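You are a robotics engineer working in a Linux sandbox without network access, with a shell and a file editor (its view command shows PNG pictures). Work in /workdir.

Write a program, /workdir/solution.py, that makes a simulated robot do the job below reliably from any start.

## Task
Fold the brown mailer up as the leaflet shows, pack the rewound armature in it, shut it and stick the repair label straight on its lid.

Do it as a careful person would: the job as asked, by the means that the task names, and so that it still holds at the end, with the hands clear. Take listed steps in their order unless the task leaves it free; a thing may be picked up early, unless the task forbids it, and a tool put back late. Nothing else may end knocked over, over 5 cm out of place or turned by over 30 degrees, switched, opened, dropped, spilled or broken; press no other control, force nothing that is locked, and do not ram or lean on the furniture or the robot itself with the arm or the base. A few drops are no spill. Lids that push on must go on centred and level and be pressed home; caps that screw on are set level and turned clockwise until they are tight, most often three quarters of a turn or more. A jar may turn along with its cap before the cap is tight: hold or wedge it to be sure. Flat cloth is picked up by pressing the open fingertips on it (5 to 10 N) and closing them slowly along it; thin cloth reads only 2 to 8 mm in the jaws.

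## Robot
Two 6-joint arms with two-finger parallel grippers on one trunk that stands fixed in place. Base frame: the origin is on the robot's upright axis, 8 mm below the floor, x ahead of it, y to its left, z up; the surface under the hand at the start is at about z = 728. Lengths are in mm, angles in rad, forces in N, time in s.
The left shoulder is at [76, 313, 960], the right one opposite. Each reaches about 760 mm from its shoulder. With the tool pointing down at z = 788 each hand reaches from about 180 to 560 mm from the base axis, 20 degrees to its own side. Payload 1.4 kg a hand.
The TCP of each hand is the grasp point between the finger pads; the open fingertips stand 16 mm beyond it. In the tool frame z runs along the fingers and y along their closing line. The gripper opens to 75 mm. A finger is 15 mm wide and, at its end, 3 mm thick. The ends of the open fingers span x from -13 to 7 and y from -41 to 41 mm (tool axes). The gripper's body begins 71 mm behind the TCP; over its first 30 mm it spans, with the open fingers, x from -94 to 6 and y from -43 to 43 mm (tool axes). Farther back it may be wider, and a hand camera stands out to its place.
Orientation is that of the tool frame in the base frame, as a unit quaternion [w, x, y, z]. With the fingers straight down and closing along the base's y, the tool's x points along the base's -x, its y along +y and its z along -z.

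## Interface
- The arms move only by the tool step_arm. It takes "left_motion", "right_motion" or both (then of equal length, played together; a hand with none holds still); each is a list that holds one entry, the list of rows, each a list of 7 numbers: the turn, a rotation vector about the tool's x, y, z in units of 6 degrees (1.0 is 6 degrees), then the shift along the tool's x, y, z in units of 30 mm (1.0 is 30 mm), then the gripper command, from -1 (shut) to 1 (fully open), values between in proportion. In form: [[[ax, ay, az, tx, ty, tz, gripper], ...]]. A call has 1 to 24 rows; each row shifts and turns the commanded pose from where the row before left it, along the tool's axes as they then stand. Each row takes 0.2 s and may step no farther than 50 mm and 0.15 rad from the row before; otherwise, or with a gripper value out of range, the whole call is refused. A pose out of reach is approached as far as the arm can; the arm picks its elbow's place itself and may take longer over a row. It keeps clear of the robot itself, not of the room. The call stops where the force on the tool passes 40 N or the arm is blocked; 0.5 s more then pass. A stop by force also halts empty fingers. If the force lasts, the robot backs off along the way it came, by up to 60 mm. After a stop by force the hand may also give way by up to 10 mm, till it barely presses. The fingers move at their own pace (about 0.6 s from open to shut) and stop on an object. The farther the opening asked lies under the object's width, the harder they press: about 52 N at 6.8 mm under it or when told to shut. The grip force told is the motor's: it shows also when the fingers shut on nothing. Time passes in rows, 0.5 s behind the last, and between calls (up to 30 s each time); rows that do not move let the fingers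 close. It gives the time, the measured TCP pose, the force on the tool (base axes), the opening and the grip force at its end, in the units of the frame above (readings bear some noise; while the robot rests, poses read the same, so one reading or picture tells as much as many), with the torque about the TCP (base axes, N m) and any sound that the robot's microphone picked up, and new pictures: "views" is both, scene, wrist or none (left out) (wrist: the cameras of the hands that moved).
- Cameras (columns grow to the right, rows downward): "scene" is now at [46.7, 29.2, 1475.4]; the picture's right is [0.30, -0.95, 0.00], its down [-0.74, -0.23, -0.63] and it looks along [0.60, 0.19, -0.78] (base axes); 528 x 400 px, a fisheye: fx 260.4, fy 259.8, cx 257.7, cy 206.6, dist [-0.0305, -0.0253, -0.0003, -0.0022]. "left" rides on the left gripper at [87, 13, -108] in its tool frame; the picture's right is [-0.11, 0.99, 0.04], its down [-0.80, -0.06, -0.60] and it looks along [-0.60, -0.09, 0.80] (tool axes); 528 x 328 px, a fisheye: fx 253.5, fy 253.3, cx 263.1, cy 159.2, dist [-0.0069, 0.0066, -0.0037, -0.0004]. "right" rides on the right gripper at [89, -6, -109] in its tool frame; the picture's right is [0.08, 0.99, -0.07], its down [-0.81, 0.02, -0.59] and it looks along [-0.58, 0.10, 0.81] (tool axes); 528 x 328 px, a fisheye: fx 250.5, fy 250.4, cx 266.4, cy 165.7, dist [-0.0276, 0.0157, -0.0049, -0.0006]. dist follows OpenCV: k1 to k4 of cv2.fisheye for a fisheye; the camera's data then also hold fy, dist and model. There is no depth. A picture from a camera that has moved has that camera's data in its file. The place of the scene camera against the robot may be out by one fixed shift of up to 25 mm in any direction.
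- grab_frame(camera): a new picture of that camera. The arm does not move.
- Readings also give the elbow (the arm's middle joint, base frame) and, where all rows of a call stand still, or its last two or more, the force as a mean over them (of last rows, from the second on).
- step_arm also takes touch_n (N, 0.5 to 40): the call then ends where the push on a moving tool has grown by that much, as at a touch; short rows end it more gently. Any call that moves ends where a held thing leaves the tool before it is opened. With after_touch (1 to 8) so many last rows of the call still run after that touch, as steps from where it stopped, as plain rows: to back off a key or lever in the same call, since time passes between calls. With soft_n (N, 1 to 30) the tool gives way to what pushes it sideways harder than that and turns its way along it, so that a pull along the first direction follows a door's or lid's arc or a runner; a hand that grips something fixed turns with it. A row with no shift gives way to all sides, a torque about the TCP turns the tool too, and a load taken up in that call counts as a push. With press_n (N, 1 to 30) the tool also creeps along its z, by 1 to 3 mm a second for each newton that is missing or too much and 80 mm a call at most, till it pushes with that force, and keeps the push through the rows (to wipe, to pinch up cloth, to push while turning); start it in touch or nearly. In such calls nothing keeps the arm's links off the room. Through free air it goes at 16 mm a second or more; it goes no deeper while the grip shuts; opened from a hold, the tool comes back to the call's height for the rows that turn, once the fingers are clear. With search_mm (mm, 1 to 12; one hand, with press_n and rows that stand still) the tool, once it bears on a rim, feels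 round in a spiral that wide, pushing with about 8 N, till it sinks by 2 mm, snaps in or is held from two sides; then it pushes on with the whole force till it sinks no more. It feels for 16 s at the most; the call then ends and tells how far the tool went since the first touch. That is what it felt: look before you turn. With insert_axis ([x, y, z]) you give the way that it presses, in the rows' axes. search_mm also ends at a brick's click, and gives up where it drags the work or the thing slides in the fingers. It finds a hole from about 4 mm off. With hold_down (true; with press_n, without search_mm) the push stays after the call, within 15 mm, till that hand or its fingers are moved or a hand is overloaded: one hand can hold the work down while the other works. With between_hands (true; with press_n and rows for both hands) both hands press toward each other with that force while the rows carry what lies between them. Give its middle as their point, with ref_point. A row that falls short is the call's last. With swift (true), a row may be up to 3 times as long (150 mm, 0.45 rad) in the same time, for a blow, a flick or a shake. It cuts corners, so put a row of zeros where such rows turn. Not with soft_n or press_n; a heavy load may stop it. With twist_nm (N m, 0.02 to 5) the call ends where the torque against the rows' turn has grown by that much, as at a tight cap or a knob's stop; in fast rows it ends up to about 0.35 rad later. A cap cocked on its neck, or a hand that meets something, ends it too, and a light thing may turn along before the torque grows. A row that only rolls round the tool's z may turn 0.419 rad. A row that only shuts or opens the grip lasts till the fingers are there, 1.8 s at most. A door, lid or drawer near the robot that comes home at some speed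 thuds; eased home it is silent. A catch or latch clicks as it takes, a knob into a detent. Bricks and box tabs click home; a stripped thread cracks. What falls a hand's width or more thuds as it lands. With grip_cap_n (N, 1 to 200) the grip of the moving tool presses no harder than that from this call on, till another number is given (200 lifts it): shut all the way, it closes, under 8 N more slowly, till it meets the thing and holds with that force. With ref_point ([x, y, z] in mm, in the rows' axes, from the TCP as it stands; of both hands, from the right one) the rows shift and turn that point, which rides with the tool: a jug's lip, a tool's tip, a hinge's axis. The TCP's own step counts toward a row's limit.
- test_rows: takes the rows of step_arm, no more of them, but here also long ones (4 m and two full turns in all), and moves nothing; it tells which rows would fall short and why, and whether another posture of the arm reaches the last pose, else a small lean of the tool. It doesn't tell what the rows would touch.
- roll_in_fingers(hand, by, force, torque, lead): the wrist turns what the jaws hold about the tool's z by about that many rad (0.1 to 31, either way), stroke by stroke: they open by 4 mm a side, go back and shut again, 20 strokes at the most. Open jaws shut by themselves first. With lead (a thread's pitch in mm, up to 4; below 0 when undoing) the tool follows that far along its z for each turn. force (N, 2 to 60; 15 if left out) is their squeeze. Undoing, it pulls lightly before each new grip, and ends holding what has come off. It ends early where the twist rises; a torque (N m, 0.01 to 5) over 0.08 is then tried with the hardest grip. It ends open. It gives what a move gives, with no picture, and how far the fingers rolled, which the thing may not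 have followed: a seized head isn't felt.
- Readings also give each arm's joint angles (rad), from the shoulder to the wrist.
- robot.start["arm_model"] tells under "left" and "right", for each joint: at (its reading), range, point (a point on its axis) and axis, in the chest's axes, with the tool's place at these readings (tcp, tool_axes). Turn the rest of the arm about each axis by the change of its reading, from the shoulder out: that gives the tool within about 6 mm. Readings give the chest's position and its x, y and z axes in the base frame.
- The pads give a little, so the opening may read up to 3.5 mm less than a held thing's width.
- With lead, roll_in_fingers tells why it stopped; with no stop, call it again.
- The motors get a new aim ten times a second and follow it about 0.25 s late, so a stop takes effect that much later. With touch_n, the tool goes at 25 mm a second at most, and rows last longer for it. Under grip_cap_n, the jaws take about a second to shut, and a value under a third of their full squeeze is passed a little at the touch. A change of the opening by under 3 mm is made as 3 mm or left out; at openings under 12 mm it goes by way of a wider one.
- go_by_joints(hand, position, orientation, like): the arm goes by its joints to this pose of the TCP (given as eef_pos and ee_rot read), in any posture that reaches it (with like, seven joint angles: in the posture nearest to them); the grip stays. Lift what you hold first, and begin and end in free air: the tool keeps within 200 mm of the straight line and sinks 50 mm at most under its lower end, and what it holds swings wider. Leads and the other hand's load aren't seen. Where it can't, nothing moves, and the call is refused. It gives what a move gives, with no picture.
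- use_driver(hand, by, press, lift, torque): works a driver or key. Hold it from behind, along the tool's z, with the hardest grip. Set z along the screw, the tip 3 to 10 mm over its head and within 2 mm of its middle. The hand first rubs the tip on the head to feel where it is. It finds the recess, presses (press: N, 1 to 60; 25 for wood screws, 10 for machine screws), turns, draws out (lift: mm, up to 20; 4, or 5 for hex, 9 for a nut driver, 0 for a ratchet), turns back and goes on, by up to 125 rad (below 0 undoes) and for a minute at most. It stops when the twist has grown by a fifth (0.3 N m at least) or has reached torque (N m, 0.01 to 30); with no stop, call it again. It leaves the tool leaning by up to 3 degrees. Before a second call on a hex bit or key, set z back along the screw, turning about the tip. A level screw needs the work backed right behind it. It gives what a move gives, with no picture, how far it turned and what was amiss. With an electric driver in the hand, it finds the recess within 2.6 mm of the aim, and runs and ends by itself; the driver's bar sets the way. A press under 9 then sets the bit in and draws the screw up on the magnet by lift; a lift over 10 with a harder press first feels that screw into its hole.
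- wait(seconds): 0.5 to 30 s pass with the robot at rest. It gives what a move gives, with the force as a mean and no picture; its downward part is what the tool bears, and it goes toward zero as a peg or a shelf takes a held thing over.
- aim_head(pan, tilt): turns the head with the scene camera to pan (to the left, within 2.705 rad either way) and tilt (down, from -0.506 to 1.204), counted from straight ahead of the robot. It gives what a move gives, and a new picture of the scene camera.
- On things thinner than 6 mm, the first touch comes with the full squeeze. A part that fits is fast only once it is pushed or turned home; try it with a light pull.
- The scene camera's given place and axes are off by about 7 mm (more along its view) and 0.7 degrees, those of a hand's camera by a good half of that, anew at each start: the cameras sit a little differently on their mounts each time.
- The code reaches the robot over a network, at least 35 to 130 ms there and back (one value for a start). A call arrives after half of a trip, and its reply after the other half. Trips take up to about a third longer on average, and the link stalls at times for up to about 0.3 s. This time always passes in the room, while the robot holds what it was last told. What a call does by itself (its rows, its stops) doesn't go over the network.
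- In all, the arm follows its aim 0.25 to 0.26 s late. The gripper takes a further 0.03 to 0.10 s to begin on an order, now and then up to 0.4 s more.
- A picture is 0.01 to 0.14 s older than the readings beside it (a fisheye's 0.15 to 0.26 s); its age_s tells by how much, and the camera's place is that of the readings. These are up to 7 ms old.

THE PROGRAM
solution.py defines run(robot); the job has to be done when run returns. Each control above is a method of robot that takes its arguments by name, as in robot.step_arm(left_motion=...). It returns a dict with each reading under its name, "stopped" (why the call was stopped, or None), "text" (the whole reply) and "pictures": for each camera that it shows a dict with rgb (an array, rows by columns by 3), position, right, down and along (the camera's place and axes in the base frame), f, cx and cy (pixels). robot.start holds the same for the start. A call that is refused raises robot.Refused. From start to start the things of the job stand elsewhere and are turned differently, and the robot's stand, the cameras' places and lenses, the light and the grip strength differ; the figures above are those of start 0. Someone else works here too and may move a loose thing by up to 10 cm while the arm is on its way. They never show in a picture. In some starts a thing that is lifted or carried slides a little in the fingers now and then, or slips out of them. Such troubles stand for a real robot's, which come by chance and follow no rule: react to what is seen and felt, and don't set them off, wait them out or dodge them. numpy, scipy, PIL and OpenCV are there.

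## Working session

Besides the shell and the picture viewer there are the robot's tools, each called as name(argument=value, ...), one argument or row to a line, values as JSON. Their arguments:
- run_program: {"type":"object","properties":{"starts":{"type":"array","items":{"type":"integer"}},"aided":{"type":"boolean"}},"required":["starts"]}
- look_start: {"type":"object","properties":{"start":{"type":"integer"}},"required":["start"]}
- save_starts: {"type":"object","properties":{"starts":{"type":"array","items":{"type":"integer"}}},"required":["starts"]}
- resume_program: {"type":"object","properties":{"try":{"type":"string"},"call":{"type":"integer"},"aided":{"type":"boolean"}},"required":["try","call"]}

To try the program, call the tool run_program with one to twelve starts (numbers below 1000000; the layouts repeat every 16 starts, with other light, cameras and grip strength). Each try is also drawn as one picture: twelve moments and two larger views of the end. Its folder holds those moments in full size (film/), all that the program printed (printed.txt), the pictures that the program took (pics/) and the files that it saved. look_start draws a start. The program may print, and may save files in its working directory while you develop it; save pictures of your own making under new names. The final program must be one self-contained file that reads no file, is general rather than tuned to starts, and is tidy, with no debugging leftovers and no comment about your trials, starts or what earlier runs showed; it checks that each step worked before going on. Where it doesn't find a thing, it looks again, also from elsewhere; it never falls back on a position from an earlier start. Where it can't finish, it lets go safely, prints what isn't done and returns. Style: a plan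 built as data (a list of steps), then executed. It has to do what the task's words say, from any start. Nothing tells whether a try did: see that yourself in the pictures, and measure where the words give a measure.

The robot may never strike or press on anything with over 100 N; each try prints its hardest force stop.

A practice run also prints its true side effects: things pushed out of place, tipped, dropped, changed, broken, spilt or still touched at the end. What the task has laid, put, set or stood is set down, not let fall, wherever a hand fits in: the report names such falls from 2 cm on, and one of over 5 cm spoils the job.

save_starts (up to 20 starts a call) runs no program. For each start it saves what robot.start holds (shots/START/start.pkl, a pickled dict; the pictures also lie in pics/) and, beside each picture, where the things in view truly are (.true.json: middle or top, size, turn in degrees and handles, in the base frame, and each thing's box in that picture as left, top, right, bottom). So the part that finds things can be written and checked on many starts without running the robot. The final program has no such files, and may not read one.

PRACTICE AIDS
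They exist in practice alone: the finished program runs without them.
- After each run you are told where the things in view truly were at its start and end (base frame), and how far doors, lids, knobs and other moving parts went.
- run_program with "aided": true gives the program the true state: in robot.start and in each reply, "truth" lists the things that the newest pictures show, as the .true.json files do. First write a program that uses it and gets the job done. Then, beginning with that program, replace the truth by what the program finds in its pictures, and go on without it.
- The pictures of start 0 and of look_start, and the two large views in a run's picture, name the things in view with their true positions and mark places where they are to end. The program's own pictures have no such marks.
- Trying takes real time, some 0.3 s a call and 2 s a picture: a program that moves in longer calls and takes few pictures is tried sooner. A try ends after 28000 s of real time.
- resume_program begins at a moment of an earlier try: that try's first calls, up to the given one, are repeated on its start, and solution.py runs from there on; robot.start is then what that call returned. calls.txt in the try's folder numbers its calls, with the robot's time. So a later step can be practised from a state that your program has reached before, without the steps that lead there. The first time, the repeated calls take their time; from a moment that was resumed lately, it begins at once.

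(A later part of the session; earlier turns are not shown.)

```bash
cd /workdir && cat src/l_lid.py && cat src/m_label.py
```

```text
# ---------------------------------------------------------------- the lid

RIM = LID_Y - BACK_Y + CARD / 2                      # the height of the lid's crease
LID = TUCK_Y - LID_Y


def lid_frame(lid, tuck=0.0):
    """From the upright lid to the lid at that angle; with tuck, the same for the tuck flap."""
    return hinge((0, BACK_Y, RIM), X, lid) * hinge((0, BACK_Y, RIM + LID), X, tuck)


def holding_tuck(end, lid=0.0, tuck=0.0, moment=0.0, down=0.0, lid_moment=0.0, gap=0.0, off=0.0):
    """A hand's aim on the tuck flap, with the moments that it puts on the flap's crease and on the lid's."""
    pose = lid_frame(lid, tuck) * Pose((25, BACK_Y, RIM + LID + 16), hand(180, 60)) * Pose(-off * Z)
    force = lid_frame(lid).R @ vec(0, (moment - lid_moment) / LID, -down)
    lever = lid_frame(lid)((20, BACK_Y, RIM + LID)) - pose.p
    return end.at(pose.p, pose.R, force, gap, moment * X + np.cross(lever, force))


def grip_tuck(job, end):
    job.move({end.arm: [holding_tuck(end, gap=40, off=off) for off in (120, 70)]})
    job.settle(end.arm, within=1.5)
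    job.move({end.arm: holding_tuck(end, gap=40)}, 100)
    job.grip(end.arm, 30)
    require(holds_card(end.arm), "the tuck flap was missed")


def fold_wing(job, side):
    """One finger sweeps a wing round, and the jaws squeeze it onto the lid; it springs back to about square."""
    near, far = ends(job, side)
    arm, holder = near.arm, far.arm
    make_ready(job, {})
    grip_tuck(job, far)
    hold = holder.aim

    def behind(angle, moment=0.0, radius=36.0, off=2.0, rise=0.0, gap=None):
        swing = turn(Z, -angle)
        point = vec(WING_X, BACK_Y, 108 + rise) + swing @ vec(radius, off, 0)
        gap = max(0.0, BACK_Y + 3 - point[1]) if gap is None else gap
        return near.at(point + vec(5, gap / 2, 0), hand(180, 48), swing @ Y * -moment / radius, gap)

    def countering(aim):
        torque = np.cross(aim.pose.p - hold.pose.p, aim.force) * Z
        return hold._replace(force=-0.7 * aim.force - 4 * Z, torque=-0.7 * torque)

    job.move({arm: [behind(-10, radius=120, rise=50), behind(-15, radius=60), behind(-15)]})
    sweep = [behind(0, off=5), behind(15, 120, off=5), behind(30, 80, off=4), behind(60, 70), behind(90, 80),
             behind(120, 100), behind(150, 140)]
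    job.move({arm: sweep, holder: [countering(aim) for aim in sweep]}, 80)
    job.move({arm: behind(175, radius=34, gap=6)._replace(gap=0), holder: hold}, grip_cap_n=15)
    job.move({arm: [*(behind(angle) for angle in (150, 120, 90, 70)), behind(40, radius=90, rise=40)]}, grip_cap_n=200)
    job.move({holder: holding_tuck(far, gap=40)}, grip_cap_n=200)
    job.move({holder: holding_tuck(far, gap=40, off=120)})
    job.folds["wing", side] = 92
    inspect(job, {("wing", side): (0, 120)})
    require(job.folds["wing", side] > 55, "the wing did not stay in")


def fold_tuck(job):
    end = End(job, LEFT)
    make_ready(job, {})
    job.park(job.right)
    grip_tuck(job, end)
    job.move({end.arm: [holding_tuck(end, *stage) for stage in (
        (0, 0, 0, 4), (0, 15, 280, 4), (0, 30, 230, 4), (-3, 60, 200, 4), (-8, 88, 230, 4, -60))]}, 120)
    peek(job, "tuck")  # DEV
    job.robot.wait(seconds=5)
    job.move({end.arm: [holding_tuck(end, 0, 50, down=2), holding_tuck(end, 0, 48, gap=30)]}, grip_cap_n=200)
    job.move({end.arm: [holding_tuck(end, 0, 48, gap=30, off=90), end.at((150, -30, 200), hand(180, 30))]})
    job.folds.update(tuck=44)
    inspect(job, {"lid": (-10, 20), "tuck": (0, 90)})
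    require(job.folds["tuck"] > 25, "the tuck flap did not stay bent")


CLOSING = hand(180, 25)
LID_AJAR = {"lid": (-10, 95), "tuck": (20, 115)}
TUCKED = 124.0                                       # bent so far, the tuck flap passes inside the front wall
# Angles of the lid's crease, and the moments that it takes to bend it so far for the first time.
LID_CREASE = (0, 8, 17, 25, 33, 41, 50, 68), (30, 140, 260, 320, 300, 260, 240, 260)


class Tucker:
    """The left hand's open jaws sit over the tuck flap's crease: the front fingertip leads the flap, the other one
    the lid. The right hand backs the mailer."""

    def __init__(self, job):
        self.job, (self.end, other) = job, ends(job, LEFT)
        self.arm, self.holder = self.end.arm, other.arm
        self.behind = [other.at(point, hand(90, 0, 50), gap=0)
                       for point in ((170, 70, 115), (90, 75, 65), (48, 70, 40), (48, 55, 40))]
        self.ajar, self.rest = job.folds["lid"] * (job.lid_bent > 20), job.folds["tuck"]
        self.lag = ZERO

    def aim(self, lid, tuck, moment=0.0, lid_moment=0.0, wider=-4.0, down=0.0, off=1.5):
        """The aim at these angles and moments of the two creases; down is the share of the lid's way that is done."""
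        radius, lean = 41 - 3 * down, turn(X, np.clip(lid + tuck - 102, -12, 13) + 21 * down)
        flap, (_, normal, upward), closing = lid_frame(lid, tuck), lid_frame(lid).R.T, lean @ Y
        finger, foot = flap((-15, BACK_Y + off, RIM + LID + radius)), lid_frame(lid)((0, BACK_Y + off, RIM))
        span = (foot - finger) @ normal / (closing @ normal)
        on_flap = moment / radius
        on_lid = (lid_moment - on_flap * (radius + LID * cos(tuck))) / ((finger + span * closing - foot) @ upward)
        gap = min(span + wider, 75)
        return self.end.at(finger + closing * gap / 2 - 5 * lean @ CLOSING[:, 2], lean @ CLOSING,
                           -on_flap * flap.R[:, 1] - on_lid * normal, gap)

    def flap_moment(self, tuck):
        return 32 + 2.6 * (tuck - max(self.rest, 0.6 * (tuck - 11)))

    def lid_moment(self, lid):
        bent = max(lid, self.job.lid_bent)
        return np.interp(lid, (self.ajar, bent), (30, np.interp(bent, *LID_CREASE)))

    def follow(self, aim):
        """Go to an aim, making up for the last lag; gives how far round and how far outward the hand is off it."""
        job, backward = self.job, self.job.box.R @ Y
        job.move({self.arm: aim._replace(pose=Pose(self.lag) * aim.pose),
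                  self.holder: self.behind[-1]._replace(force=-max(0, aim.force @ backward) * backward)}, 70)
        self.lag = np.clip(self.lag + 0.8 * (aim.pose.p - self.arm.pose.p), -15, 15)
        wanted, reached = (job.box.inverse()(pose.p)[1:] - (BACK_Y, RIM) for pose in (aim.pose, self.arm.pose))
        peek(job, f"{wrap(bearing(reached) - bearing(wanted)):.0f},{norm(reached) - norm(wanted):.0f}")  # DEV
        return wrap(bearing(reached) - bearing(wanted)), norm(reached) - norm(wanted)

    def bend_flap(self):
        job, at, ajar, rest = self.job, self.end.at, self.ajar, self.rest
        job.move({self.arm: [at((150, -30, 200), CLOSING), at((50, 10, 215), CLOSING, gap=50),
                             self.aim(ajar, rest, wider=26, off=15)], self.holder: self.behind})
        job.settle(self.arm, self.holder, within=1.2)
        job.move({self.arm: self.aim(ajar, rest, wider=26)}, 60)
        for lid, tuck, wider in ((ajar + 5, max(65, rest + 5), 15), (ajar + 3.5, max(84, rest + 14), 9),
                                 (ajar + 2, max(100, rest + 22), 2), (ajar + 1, 114, -3), (ajar, TUCKED, -4)):
            self.follow(self.aim(lid, tuck, 1.15 * self.flap_moment(tuck), 0.75 * self.lid_moment(lid), wider))

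    def carry_down(self):
        """Tells whether the flap has gone in."""
        lid, extra = self.ajar, 0.0
        for _ in range(14):
            goal = min(lid + 9, 68)
            ahead, outward = self.follow(self.aim(goal, TUCKED, 0.85 * self.flap_moment(TUCKED),
                                                  self.lid_moment(goal) + extra,
                                                  down=(goal - self.ajar) / (68 - self.ajar)))
            self.job.lid_bent = max(self.job.lid_bent, goal + ahead)
            if goal + ahead > 62:
                return outward < 8
            lid, extra = goal + np.clip(ahead + 3, -9, 0), max(0.0, extra - 3 * ahead)
        return False

    def press_lid(self):
        job, at = self.job, self.end.at
        job.move({self.arm: [at(lid_frame(lid)((-10, BACK_Y + 4, RIM + LID - 32)) - 28 * Y, CLOSING, -down * Z, 56)
                             for lid, down in ((72, 4), (80, 5), (90, 9))], self.holder: self.behind[-1]}, 60)
        job.robot.wait(seconds=10)
        peek(job, "pressed")  # DEV
        job.lid_bent = 90

    def leave(self, aims):
        self.job.move({self.arm: aims}, 100)
        self.job.move({self.arm: self.end.at((150, -30, 190), CLOSING), self.holder: self.behind[2::-1]})


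def shut_lid(job):
    """Lead the tuck flap in behind the front wall, and press the lid down."""
    inspect(job, LID_AJAR)
    tucker = Tucker(job)
    tucker.bend_flap()
    if not tucker.carry_down():
        tucker.leave([tucker.aim(30, 110, wider=8), tucker.aim(25, 85, wider=20), tucker.aim(22, 70, wider=26, off=35)])
        raise Trouble("the tuck flap did not go in")
    tucker.press_lid()
    tucker.leave([tucker.end.at((-10, -40, z), CLOSING) for z in (66, 150)])
    job.folds.update(lid=90, tuck=90)
    inspect(job, LID_AJAR)
    require(job.folds["lid"] > 85, "the lid did not stay shut")


# ---------------------------------------------------------------- the label

LABEL_PLACE = flat_pose(20, 1.5, RIM + 0.5, 90)      # on the shut mailer
LIP = vec(-11, 0, 0)                                 # the label overhangs its feeder from here
OVERHANG = 22.0
LAYING = 35.0                                        # the hand's slope when it lays the label


def fit_label(views, guess, doubt):
    """The label's pose, within doubt of a guess, and the share of its outline that was found there."""
    points, normals = outline_marks(LABEL, 3)
    pose = guess
    for reach in (16, 9, 5, 3):
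        steps, edges = np.arange(-reach - 1, reach + 1.01, 0.5), []
        for view in views:
            pixels, across = across_edges(view, pose.inverse() * view.pose, points, normals, np.cross(normals, Z))
            blue = view.sample(pixels[:, None] + steps[None, :, None] * across[:, None])[..., 2]
            white = np.percentile(view.sample(view.project(pose([0.8 * points])))[..., 2], 85) + 1
            beyond = np.maximum.accumulate(blue[:, ::-1], axis=1)[:, ::-1]       # so that the print does not count
            beyond = np.minimum(beyond / white, 1.15)
            scores = beyond[:, :-4] - beyond[:, 4:]
            place, good = peak_of(scores)
            good &= (scores.max(axis=1) > 0.15) & (beyond[:, 0] > 0.6)
            found = pixels + (steps[2] + 0.5 * place)[:, None] * across
            edges.append((view, points[good], found[good], across[good]))

        def misses(twist):
            moved = pose.nudged(twist)
            return np.concatenate([*(((view.project(moved(marks)) - seen) * across).sum(axis=1)
                                     for view, marks, seen, across in edges), guess.twist_to(moved) / doubt])

        fit = least_squares(misses, np.zeros(6), loss="soft_l1", f_scale=reach / 5, x_scale=(0.02, 0.02, 0.02, 1, 1, 1))
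        pose = pose.nudged(fit.x)
    return pose, np.sum(abs(fit.fun[:-6]) < 1.5) / len(points) / len(views)


LYING = (0.002, 0.002, 0.1, 10, 10, 0.3)             # the doubt about a label that lies at a known height
HANGING = (0.3, 0.3, 0.2, 10, 10, 10)


def pinching(corner, skew, spin):
    """The hand's pose in the frame of the flat label, which it holds by a corner of its foot."""
    axes = turn(Z, -skew) @ hand(-90, 0, 90) @ turn(Z, spin)
    return Pose(LIP + (-8 - abs(skew) / 8, 25 * corner, 0), axes) * Pose(3 * X)


def sloped(slope):
    return hinge(LIP, Y, slope)


def leeway(job, pose):
    """How far the right arm keeps from its limits and from the robot's own body, in mm or half degrees."""
    arm, margins = job.right, []
    for raised in (pose, Pose(70 * Z) * pose):
        q, reached = arm.solve_afresh(raised)
        corners = raised(HAND_CORNERS)
        x, _, z = np.vstack([corners, arm.chain(q)[0][3:]]).T
        off_plate = np.hypot(np.maximum(x - 160, 0), np.maximum(z - 893, 0))
        margins += [99 if reached else -99, *(off_plate[:-3] - 10), *(off_plate[-3:] - 45),
                    *(np.linalg.norm((corners - arm.points[0])[:, :2], axis=1) - 60),
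                    *(2 * np.degrees(np.minimum(q - np.maximum(arm.low, ELBOW_BENT), arm.high - q)))]
    return min(margins)


def ease_of_laying(job, held, place):
    """With the mailer at that place, the left arm has to reach the lid past the right wrist."""
    pose, shoulder = place * LABEL_PLACE * sloped(LAYING) * held, job.left.points[0]
    reach = (place.p - shoulder) * (1, 1, 0)
    aside = np.cross(unit(reach), Z) @ (pose(WRIST) - shoulder)
    return min(14, leeway(job, pose)) + min(0, aside - 140) / 3 + min(0, 420 - norm(reach)) / 8 \
        - moved_by(place, job.box) ** 0.4


def choose_pinch(job):
    """A way to hold the label, the slope at which to take it, and a pose of the mailer at which it can be laid."""
    places = [flat_pose(FACING.x, y, job.level, yaw) for y in (-10, 50, 110, 170) for yaw in (-84, -72, -60)]
    places = [job.box, *(place for place in places
                         if job.bench.least(job.bench.clearance, laid(place, dots(-185, 185, -55, 75))) > 15)]
    choices = []
    for spin in (0, 180):
        for skew in (-25, -12, 0, 12, 25):
            held = pinching(1 if skew > 0 else -1, skew, spin)
            taking, slope = max((min(20, leeway(job, job.label * sloped(slope) * held)) - abs(slope - 50) / 4, slope)
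                                for slope in (40, 50, 60, 68))
            ease, k = max((ease_of_laying(job, held, place), k) for k, place in enumerate(places))
            choices.append((taking + ease - abs(skew) / 5, held, slope, places[k]))
    note("pinch", [int(c[0]) for c in choices])  # DEV
    return max(choices, key=lambda choice: choice[0])[1:]


def carry_mailer(job, goal):
    """Slide the folded mailer to goal between the fingertips of both hands."""
    start, both, axes = job.box, ends(job, RIGHT), hand(90, 15, 25)

    def clamping(end, share, onward):
        first, last, now = (pose * start.inverse() * end.at((103, 0, 30), axes).pose
                            for pose in (start, goal, start.toward(goal, share)))
        inward = -end.side * start.toward(goal, share).R[:, 0]
        return Aim(now, 6 * inward + onward * (last.p - first.p) / (norm(last.p - first.p) + 3))

    job.move({end.arm: [end.at((x, 0, z), axes, gap=0) for x, z in ((150, 100), (120, 30))] for end in both})
    job.move({end.arm: [clamping(end, 0, 0), *(clamping(end, share, 1.3) for share in np.linspace(0, 1, 5))]
              for end in both}, 60)
    job.box = goal
    job.move({end.arm: [end.at((x, 0, z), axes) for x, z in ((105, 30), (120, 30), (150, 100))] for end in both}, 80)
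    inspect(job, LID_AJAR)


def find_label(job):
    """Find the label on its feeder from close by."""
    arm, top = job.right, job.level + FEEDER_HEIGHT + 0.6
    job.park(*job.arms)
    for _ in range(3):
        point = vec(*job.label.p[:2], top)
        out = (point - arm.points[0])[:2]
        axes = reaching(arm, point, hand(bearing(out), np.clip((norm(out) - 330) / 5, 0, 20)))
        job.travel({arm: Aim(Pose(point, axes) * Pose((-15, 0, -85)), gap=75)})
        view = job.view(arm)
        pose, score = spot(view, LABEL_LOOK, job.level, cells_near(point, 140))
        pose, found = fit_label([view], flat_pose(*pose.p[:2], top, pose.yaw), LYING)
        note("label", pose.p, pose.yaw, f"{score:.2f} {found:.2f}"); label_report(job, pose)  # DEV
        if score > 0.45 and found > 0.6:
            job.label = pose
            return
        job.label = job.search(LABEL_LOOK)[1]
    raise Trouble("the label was not found")


def take_label(job):
    """Curl a corner of the label's overhang up between the jaws, and peel the label off its feeder from there."""
    if job.label_held or job.label_laid:
        return
    arm = job.right
    find_label(job)
    held, slope, place = choose_pinch(job)
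    note(slope, place.p, place.yaw)  # DEV
    if place is not job.box:
        carry_mailer(job, place)
        find_label(job)

    def curling(share, gap, below=0.0, off=ZERO):
        edge = sloped(share * slope)(LIP - OVERHANG * X) - sloped(slope)(LIP - OVERHANG * X)
        return Aim(job.label * Pose(edge + off) * sloped(slope) * Pose((gap / 2 - below) * Z) * held, gap=gap)

    def peeling(rise, twist, pull):
        twisted = hinge(held.p, X, math.copysign(twist, held.p[1]))
        return Aim(job.label * Pose((min(0.4 * rise, 25), 0, rise)) * sloped(slope) * twisted * held, pull * Z, 0)

    job.swing(arm, curling(0, 70, 5, vec(0, 0, 90)))
    for off, speed in ((vec(-12, 0, 35), 150), (vec(-12, 0, 0), 60), (ZERO, 40)):
        job.move({arm: curling(0, 70, 5, off)}, speed)
        job.settle(arm)
    job.move({arm: [curling(0, 65), curling(0.3, 48), curling(0.6, 30), curling(1, 0)]}, 40, pause=2, grip_cap_n=200)
    for twist in (8, 14, 20):
        job.move({arm: [peeling(0, 0, 5), peeling(3, twist, 5), peeling(30, twist, 1)]}, 30)
        note("peel", job.label.inverse()(arm.pose.p), arm.gap)  # DEV
        if arm.pose.p[2] > arm.aim.pose.p[2] - 6:
            break
    else:
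        job.move({arm: peeling(0, 0, 0)}, 60)
        raise Trouble("the label did not come off")
    job.move({arm: [peeling(60, twist, 0), peeling(90, 0, 0)]}, 50)
    left_behind = spot(job.view(arm), LABEL_LOOK, job.level, cells_near(job.label.p, 12), [job.label.yaw])[1]
    note("behind", float(left_behind)); feeder(job)  # DEV
    require(left_behind < 0.6, "the label was missed")
    job.label_held = sloped(15) * held


def over_label(label, x, y, z, force=0.0):
    """The left hand's aim above a label on the lid."""
    return Aim(label * Pose((x, y, z), hand(-90, 18, -20)), -force * Z, 0)


def watch_lid(job):
    """Two views of the label's place by the left hand."""
    views = []
    for x, y, heading in ((70, 70, -65), (55, 40, -105)):
        job.move({job.left: Aim(job.box * LABEL_PLACE * Pose((x, y, 100), hand(heading, 5, -12)), gap=75)}, pause=1)
        views.append(job.view(job.left))
    return views


def label_on_lid(job, view):
    """Where the label lies on the lid, and the share of its outline that shows."""
    place = job.box * LABEL_PLACE
    seen, found = fit_label([view], place, HANGING)
    off = place.inverse() * seen; note("on lid", off.p, off.yaw, float(found)); label_report(job)  # DEV
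    return flat_pose(*seen.p[:2], place.p[2], seen.yaw) if found > 0.5 else place, found


def laying(job, above=0.0, share=0.0, back=0.0, gap=0.0):
    """The right hand's aim with the label's head at a height above a place, and a share of the way down behind it."""
    slope = max(3.0, LAYING + math.degrees(math.asin(job.label_held.R[2, 2])))
    angle, reach = (1 - share) * slope, 33 - LIP[0]
    swing = Pose((reach * (1 - cos(angle)), 0, reach * sin(angle) + above))
    jaw = job.label_held.R[:, 1]                                 # a label that sags to one side swerves as it bends
    swerve = 0.015 * slope * math.degrees(math.atan(jaw[1] / jaw[2]))
    place = job.box * LABEL_PLACE * flat_pose(1.5, 3, 0, -np.clip(swerve, -2.5, 2.5))
    return Aim(place * swing * sloped(slope) * job.label_held * Pose(-back * Z), gap=gap)


def align_label(job):
    """See how the label sits in the jaws, where its corner is bent, and hold it just over its place."""
    right = job.right
    job.move({right: [laying(job, 85), laying(job, 55)]})
    for kinks in (range(-34, 58, 13), (0,), (0,), (0,)):
        job.settle(right)
        views, expected = watch_lid(job), right.pose * job.label_held.inverse()
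        fits = [fit_label(views, expected * sloped(-kink), HANGING) for kink in kinks]
        seen, found = max(fits, key=lambda fit: fit[1])
        off = expected.inverse() * seen; note("in hand", off.p, np.degrees(rotvec(off.R)), float(found)); label_report(job, seen)  # DEV
        if found < 0.2:
            job.label_held = None
        require(found > 0.35, "the label does not show in the hand")
        job.label_held = seen.inverse() * right.pose
        job.move({right: laying(job, 14)}, 60)
        if moved_by(seen, expected) < 3:
            break
    job.settle(right)


def lay_label(job):
    """Lay the label on the lid, where it sticks at the first touch, and tack it down before letting go."""
    if job.label_laid:
        return
    left, right = job.arms
    job.move({right: Aim(Pose(np.minimum(right.aim.pose.p, (560, -280, np.inf)), right.aim.pose.R))})
    job.travel({left: over_label(job.box * LABEL_PLACE, 50, 120, 110)})
    job.fit([job.view(), *watch_lid(job)], {})
    align_label(job)
    job.move({right: [laying(job, 1, share) for share in np.linspace(0, 1, 5)]}, 40)
    job.label = label_on_lid(job, job.view(left))[0]
    job.move({left: [over_label(job.label, 20, 20, 70), over_label(job.label, 8, 0, 20)]})
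    job.move({left: [over_label(job.label, 8, 0, 0, force) for force in (0, 6)]}, 40, pause=2)
    label_report(job)  # DEV
    away, job.label_held = [laying(job, 1, 1, back, 12) for back in (0, 32)], None
    job.label_laid = True
    job.move({right: away}, 40)
    job.move({left: over_label(job.label, 8, 0, 15)})


def press_label(job):
    """Press the label on all over, and see that it sits straight."""
    left = job.left
    job.park(left)
    job.swing(job.right, job.parked(job.right))
    job.travel({left: over_label(job.label, 0, 0, 12)})
    for x, y in ((0, 0), (0, -23), (-22, -23), (-22, 0), (-22, 23), (0, 23), (22, 23), (22, 0), (22, -23)):
        job.move({left: [over_label(job.label, x, y, z, force)
                         for z, force in ((12, 0), (0, 0), *3 * [(0, 6)], (12, 0))]}, 70)
    views = watch_lid(job)
    job.fit(views, {})
    job.label, found = label_on_lid(job, views[1])
    off = (job.box * LABEL_PLACE).inverse() * job.label
    job.park(left)
    require(found > 0.6 and abs(off.yaw) < 5 and norm(off.p) < 10, "the label is not straight in its place")
```

```bash
cd /workdir && cat src/g_job.py && cat src/h_place.py
```

```text
# ---------------------------------------------------------------- what the robot knows, and how it looks

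CAMERAS = ("scene", "left", "right")
NEAREST = 190.0                                      # nearer than this, the robot's plate hides the bench
CLEAR = 120.0                                        # above the bench, over all that lies or stands on it

# Places from which to search: the left hand's (the right one's is mirrored), and the head's pan and tilt.
LOOKOUTS = [((260, 440, 1000), 0.0, 1.05), ((290, 290, 1000), 0.0, 1.05), ((380, 440, 960), 0.0, 0.9)]

# Heading, pitch and roll of the right hand (the left one's are mirrored), and its distance from the blank.
FEW_SHOTS = [(0, 0, 10, 170), (45, 30, 0, 150), (95, 15, -10, 130), (0, 10, 40, 150)]
MANY_SHOTS = [(0, 0, 0, 130), (0, -10, 20, 100), (-35, 0, 35, 130), (0, 0, 55, 170), (0, 25, 45, 160), (0, 30, 0, 110),
              (45, 45, 0, 140), (45, 0, 0, 95), (95, 10, -30, 115), (95, 25, 0, 105), (95, 55, 0, 165),
              (130, 20, -35, 130)]


def require(condition, complaint):
    if not condition:
        raise Trouble(complaint)


def reaching(arm, point, axes):
    """The axes for a hand at point, leant outward if that is far off and inward if it is near the plate."""
    out = (point - 240 * axes[:, 2] - arm.points[0]) * (1, 1, 0)
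    return turn(np.cross(out, Z), max(0, norm(out) - 440) / 4.2) @ turn(Y, np.clip((260 - point[0]) / 3, 0, 25)) @ axes


class Job(Rig):
    """The robot and its knowledge of the things."""

    def __init__(self, robot):
        super().__init__(robot)
        self.level = robot.start["chest position"][2] - 240.0      # a guess until the hands' cameras have seen it
        self.head = Pose()                                         # from the scene camera's told pose to its true one
        self.bench_tints = None                                    # the bench's tints against grey
        self.bench_seen = {name: [] for name in CAMERAS}           # and as each camera has shown them
        self.card_seen = {name: [0.36] for name in CAMERAS}        # the card's warmth as each camera has shown it
        self.box = self.armature = self.label = self.bench = None
        self.sideways = self.facing = None                         # the two poses at which the mailer is worked
        self.label_held = None                                     # the hand's pose on the label that it holds
        self.label_laid = False
        self.folds = {}
        self.lid_bent = 0.0                                        # how far the lid's crease has been bent yet
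        self.within_reach = (cells_near(self.left.points[0], 690) | cells_near(self.right.points[0], 690)) \
            & (GRID[..., 0] > NEAREST)

    def view(self, arm=None):
        """A new picture by that arm's camera, or else by the scene camera."""
        name = arm.name if arm else "scene"
        view = View(self.robot.grab_frame(camera=name)["pictures"][name])
        self.bench_seen[name].append(view.bench_tints()[:2])
        bench = np.median(self.bench_seen[name], axis=0)
        if arm:
            view.pose = mounted(arm.pose, arm.reading.inverse() * view.told, arm.errors["camera"])
            view.fingers = arm.fingers()
        else:
            view.pose = self.head * view.told
            view.links = self.left.links() + self.right.links()
            self.bench_tints = bench - view.foot_tints()[:2]       # the robot's grey plate shows at its foot
        view.balance(bench - self.bench_tints, self.bench_tints)
        if self.box and not self.folds:
            warm = view.sample(view.project(self.box([0.6 * BLANK_POINTS[::8]])), view.tints[0])
            self.card_seen[name].extend(warm[warm > 0.12])
        view.brown = np.median(self.card_seen[name])
        return view

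    def raised(self, aim):
        return Aim(Pose(np.maximum(aim.pose.p, (-np.inf, -np.inf, self.level + CLEAR)), aim.pose.R), ZERO, aim.gap)

    def travel(self, aims):
        """Take arms to their aims by a way that is clear of the things on the bench."""
        self.move({arm: [self.raised(arm.aim), self.raised(aim), aim] for arm, aim in aims.items()}, 220)

    def swing(self, arm, aim):
        """Rise, and go to an aim that is far round from the last one, with all joints turning evenly."""
        first, last, start = arm.aim_q, arm.solve_afresh(aim.pose)[0], self.raised(arm.aim)
        way = [Pose(start.pose.toward(aim.pose, share).p, arm.true_pose(first + share * (last - first)).R)
               for share in np.linspace(0.125, 0.875, 7)]
        self.move({arm: [start, *map(Aim, way), aim]}, 200)

    def touch_down(self, aims, force=2.5):
        """Lower arms onto the bench at their aims; gives for each how far above its aim it came to rest."""
        self.move({arm: aim._replace(force=-force * Z) for arm, aim in aims.items()}, 30)
        return {arm: float(np.clip(arm.pose.p[2] - aim.pose.p[2], -8, 8)) for arm, aim in aims.items()}

    def parked(self, arm):
        gap = 0 if arm is self.right and self.label_held else 75
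        return Aim(Pose((330, arm.side * 330, self.level + 175), hand(-arm.side * 15)), gap=gap)

    def park(self, *arms):
        self.travel({arm: self.parked(arm) for arm in arms})

    def let_go(self):
        """Ease off, open the fingers and draw both hands back; one may have to wait for the other."""
        for back in (80, 30, 0):
            for arm in self.arms:
                if norm(arm.pose.p - self.parked(arm).pose.p) < 20:
                    continue
                gap = min(75.0, arm.gap + 20) if arm.gap > 1 else 0.0
                with suppress(Trouble, self.robot.Refused):
                    self.move({arm: [Aim(arm.pose), Aim(arm.pose, gap=gap), Aim(arm.pose * Pose(-back * Z))]},
                              80, grip_cap_n=200)
                    self.swing(arm, self.parked(arm))

    def search(self, *looks):
        """A view from above that shows all these things, and their poses."""
        for (x, y, z), pan, tilt in LOOKOUTS:
            self.travel({arm: Aim(Pose((x, arm.side * y, z), hand(-arm.side * 30)), gap=75) for arm in self.arms})
            self.take(self.robot.aim_head(pan=pan, tilt=tilt))
            view = self.view()
            found = [spot(view, look, self.level, self.within_reach) for look in looks]
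            note("search", [round(float(score), 2) for _, score in found])  # DEV
            if all(score > look.least for (_, score), look in zip(found, looks)):
                return view, *(pose for pose, _ in found)
        raise Trouble("a thing was not found on the bench")

    def survey(self):
        """Find the flat blank, the armature, the label and the free room on the bench."""
        view, self.box, self.armature, self.label = self.search(BLANK_LOOK, ARMATURE_LOOK, LABEL_LOOK)
        self.box = fit_mailer([view], self.box, {}, {})[0]
        self.bench = Bench(view, self.box, self.armature, self.label)

    def find_blank(self):
        view = self.view()
        box, score = spot(view, BLANK_LOOK, self.level, cells_near(self.box.p, 250))
        require(score > 0.2, "the blank was lost from sight")
        self.box = fit_mailer([view], box, {}, {})[0]
        return view

    def look(self, arms, ranges):
        self.fit([self.view(arm) for arm in (None, *arms)], ranges)

    def fit(self, views, ranges):
        """Learn the mailer's pose, and the angles of the creases in ranges."""
        roughly = fit_mailer(views, self.box, self.folds, {}, reach=120)[0]
        start = roughly if moved_by(roughly, self.box) > 14 else self.box
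        self.box, self.folds = fit_mailer(views, start, self.folds, ranges)
        report(self, " look")  # DEV

    def calibrate(self, looks):
        """Look at the flat blank from several sides, to learn where it and the hands truly are."""
        self.find_blank()
        shots, before = [], self.box
        target = before((0, 20, 0))
        target[0] = np.clip(400, target[0] - 50, target[0] + 90)
        for arm in self.arms:
            for heading, pitch, roll, distance in looks:
                pose = Pose(target, hand(-arm.side * heading, pitch, -arm.side * roll)) * Pose(-distance * Z)
                self.move({arm: Aim(pose, gap=75)}, 200, pause=2)
                view = self.view(arm)
                box = spot(view, BLANK_LOOK, self.level, cells_near(before.p, 80), before.yaw + vec(-5, 0, 5))[0]
                shots.append(Shot(arm, arm.q, arm.reading.inverse() * view.told, view, sight_blank(view, box)))
            self.park(arm)
        view = self.find_blank()
        require(moved_by(before, self.box) < 8, "the blank was moved")
        box, errors, _ = fit_errors(self.arms, [shot for shot in shots if shot.sighting.found > 0.3], self.box)
        shots = [sighted_again(shot, box, errors[shot.arm]) for shot in shots]
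        shots = [shot for shot in shots if shot.sighting.found > 0.15]
        require(all(sum(shot.arm is arm for shot in shots) > 0.6 * len(looks) for arm in self.arms),
                "the blank was not seen well")
        box, errors, misfit = fit_errors(self.arms, shots, self.box)
        note("calib", len(shots), misfit)  # DEV
        require(misfit < 4, "the views of the blank do not agree")
        self.head = box * sight_blank(view, self.box, (0.01, 0.01, 0.01, 12, 12, 12)).pose * view.told.inverse()
        self.box, self.level = box, box.p[2]
        for arm in self.arms:
            arm.set_errors(errors[arm])


def moved_by(a, b):
    """How far the ends of the mailer are apart in two poses."""
    return norm(a.p - b.p) + 2 * abs(wrap(a.yaw - b.yaw))


# ---------------------------------------------------------------- making room

MIDDLE = vec(0, 22, 0)                               # of the flat blank, which lies within 232 of it
RING = [(245 * cos(angle), 22 + 245 * sin(angle)) for angle in range(0, 360, 5)]


def dots(x0, x1, y0, y1):
    return [(x, y) for x in np.linspace(x0, x1, 15) for y in np.linspace(y0, y1, 15)]


# The long walls are folded with the lid to the robot's left, all else with the lid away from it. For each:
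# the handiest pose, the room needed among things that stand, and the room needed among things that lie.
Station = namedtuple("Station", "x y yaw room low_room")
SIDEWAYS = Station(352, -45, -14, RING + dots(-90, 130, -290, -100), RING + dots(-40, 90, 240, 295))
FACING = Station(395, 10, -84, dots(-325, 325, -95, 95) + dots(-290, 290, 95, 130) + dots(-200, 200, 130, 170),
                 dots(-285, 285, -90, 110))


def best_place(job, station):
    """The pose nearest to the station's own that has room."""
    def cost(pose):
        short = min(15, job.bench.least(job.bench.clearance, laid(pose, station.room)))
        loose = min(75, job.bench.least(job.bench.support, pose.p))
        return norm((pose.p[:2] - station[:2]) * (5, 1)) - 40 * short - 10 * loose

    return min((flat_pose(station.x + dx, station.y + dy, job.level, station.yaw)
                for dx in range(-30, 41, 10) for dy in range(-150, 211, 10)), key=cost)


def wake(job):
    for arm in job.arms:
        job.jump(arm, Pose(arm.pose.p + 5 * Z, arm.pose.R))
    job.survey()


def learn_roughly(job):
    job.calibrate(FEW_SHOTS)


def learn_exactly(job):
    job.calibrate(MANY_SHOTS)
    job.facing.p[2] = job.level


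def clear_way(job):
    """Choose where to fold, and set the armature aside if it lies there."""
    job.survey()
    job.sideways, job.facing = best_place(job, SIDEWAYS), best_place(job, FACING)
    note("places", job.sideways.p, job.facing.p)  # DEV
    sweep = np.vstack([job.box(BLANK_POINTS), laid(job.sideways, SIDEWAYS.low_room)])
    used = job.bench.cover([cv2.convexHull(np.float32(points[:, :2]))[:, 0]
                            for points in (sweep, laid(job.facing, FACING.low_room))])
    room = depth_within(~used)
    axis = [(x, 0) for x in range(-80, 81, 20)]
    if job.bench.least(room, laid(job.armature, axis)) > CORE:
        return
    room = np.minimum.reduce([room, job.bench.clearance, job.bench.support])

    def cost(pose):
        free = min(45, job.bench.least(room, laid(pose, axis)))
        return norm(pose.p - job.armature.p) + abs(pose.p[0] - 370) + 0.5 * abs(wrap(pose.yaw - 90, 180)) - 50 * free

    aside = min((flat_pose(x, y, job.level, yaw) for x in range(290, 520, 20) for y in range(-560, 561, 20)
                 for yaw in (-45, 0, 45, 90)), key=cost)
    note("aside", aside.p, aside.yaw, job.bench.least(room, laid(aside, axis)))  # DEV
    set_armature_aside(job, aside)


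# Notches in the blank's outline: a fingertip's place, the bearing of the way out, and by how much
# the finger's push may stray from the way in.
Notch = namedtuple("Notch", "point out play")
NOTCHES = [Notch(vec(side * x, y, 0) - MIDDLE, vec(side * cos(out), sin(out), 0), play)
           for x, y, out, play in ((143, -55, -45, 45), (143, 55, 45, 45), (91, 193, 36, 36), (0, -100, -90, 40))
           for side in ((1, -1) if x else (1,))]


def sliding(job, arm, points):
    """The poses of a hand on a way along the bench, turned so that it keeps clear, and by how much it does."""
    choices = []
    for heading in (15, -25, 55, 90):
        axes = hand(-arm.side * heading)
        poses = [Pose(point + 3 * axes[:, 0], reaching(arm, point, axes)) for point in points]
        choices.append((poses, job.bench.room_for(poses)))
        if choices[-1][1] > 35:
            break
    return max(choices, key=lambda choice: choice[1])


def plan_slide(job, goal):
    """The ways of both hands' fingertips, as rows of pairs of points, that bring the blank nearest to goal.
    The first and the last pair are clear of the blank."""
    start = job.box * Pose(MIDDLE)
    twist = start.twist_to(goal * Pose(MIDDLE))
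    if norm(twist[3:]) > 50:                                     # there is room to turn it only at the goal
        twist[:3] = 0

    def hold(notch, other):
        onward = start.inverse()(start.nudged(0.01 * twist)(notch.point)) - notch.point
        push = unit(unit(other.point - notch.point) + 0.47 * unit(onward))
        return notch.play - abs(wrap(bearing(-push) - bearing(notch.out)))

    def way_with(pair, share):
        poses = [start.nudged(part * twist) for part in (0, *np.linspace(0, share, 9), share)]
        return np.array([pose([notch.point + off * notch.out for notch in pair])
                         for pose, off in zip(poses, (20, *[0] * 9, 12))])

    def merit(way, worth):
        room = min(sliding(job, arm, way[:, k])[1] for k, arm in enumerate(job.arms))
        # A finger may leave the bench, but not come onto it over its edge.
        first, later = (job.bench.least(job.bench.support, np.vstack(part)) for part in (way[:2], way))
        margins = (5 * (first - 10), 0.2 * later, 3 * (room - 20), way[1, :, 0].min() - 235, way[..., 0].min() - 208,
                   535 - np.linalg.norm((way[1:-1] - [arm.points[0] for arm in job.arms])[..., :2], axis=2).max(),
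                   (way[:, 0, 1] - way[:, 1, 1]).min() - 220)
        return worth + np.minimum(margins, 0).sum() + 0.01 * min(margins)

    holds = [((a, b), min(hold(a, b), hold(b, a), 10)) for a in NOTCHES for b in NOTCHES if a is not b]
    choices = [(way_with(pair, share), 0.5 * held + 30 * share)
               for pair, held in holds if held > -28 for share in np.linspace(0.15, 1, 18)]
    return max(choices, key=lambda choice: merit(*choice))[0]


def slide_blank(job, goal):
    """Set the shut fingertips on the bench in two opposite notches of the blank, and carry it along between them."""
    way = plan_slide(job, goal)
    ways = {arm: sliding(job, arm, way[:, k])[0] for k, arm in enumerate(job.arms)}

    def carrying(arm, k):
        before, pose, after = (ways[arm][n] for n in np.clip((k - 1, k, k + 1), 1, len(way) - 2))
        inward = unit((way[k].mean(axis=0) - pose.p) * (1, 1, 0))
        return Aim(pose, 3.2 * unit(after.p - before.p) + 2.5 * inward - 4 * Z)

    job.travel({arm: Aim(Pose(25 * Z) * ways[arm][0], gap=0) for arm in job.arms})
    for arm, rise in job.touch_down({arm: Aim(ways[arm][0]) for arm in job.arms}, 4).items():
        ways[arm] = [Pose(rise * Z) * pose for pose in ways[arm]]
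    job.move({arm: [Aim(ways[arm][1], 3 * unit(ways[arm][1].p - ways[arm][0].p) - 4 * Z),
                    *(carrying(arm, k) for k in range(1, len(way) - 1))] for arm in job.arms}, 70)
    line = unit(way[-2, 0] - way[-2, 1])
    slid(job, way)  # DEV
    for _ in range(3):                                           # friction holds the soft wrists back
        lags = np.array([(arm.aim.pose.p - arm.pose.p) * (1, 1, 0) for arm in job.arms])
        lags -= np.outer((lags - lags.mean(axis=0)) @ line, line)
        if max(map(norm, lags)) < 6:
            break
        job.move({arm: arm.aim._replace(force=arm.aim.force + lag / max(10, norm(lag) / 1.8))
                  for arm, lag in zip(job.arms, lags)})
    slid(job)  # DEV
    job.move({arm: [Aim(ways[arm][-1]), Aim(Pose(25 * Z) * ways[arm][-1])] for arm in job.arms}, 70)
    job.park(*job.arms)


def turn_sideways(job):
    for tolerance in range(10, 32, 2):
        job.find_blank()
        slid_report(job)  # DEV
        if moved_by(job.box, job.sideways) < tolerance:
            return
        slide_blank(job, job.sideways)
    raise Trouble("the blank could not be slid into place")
```

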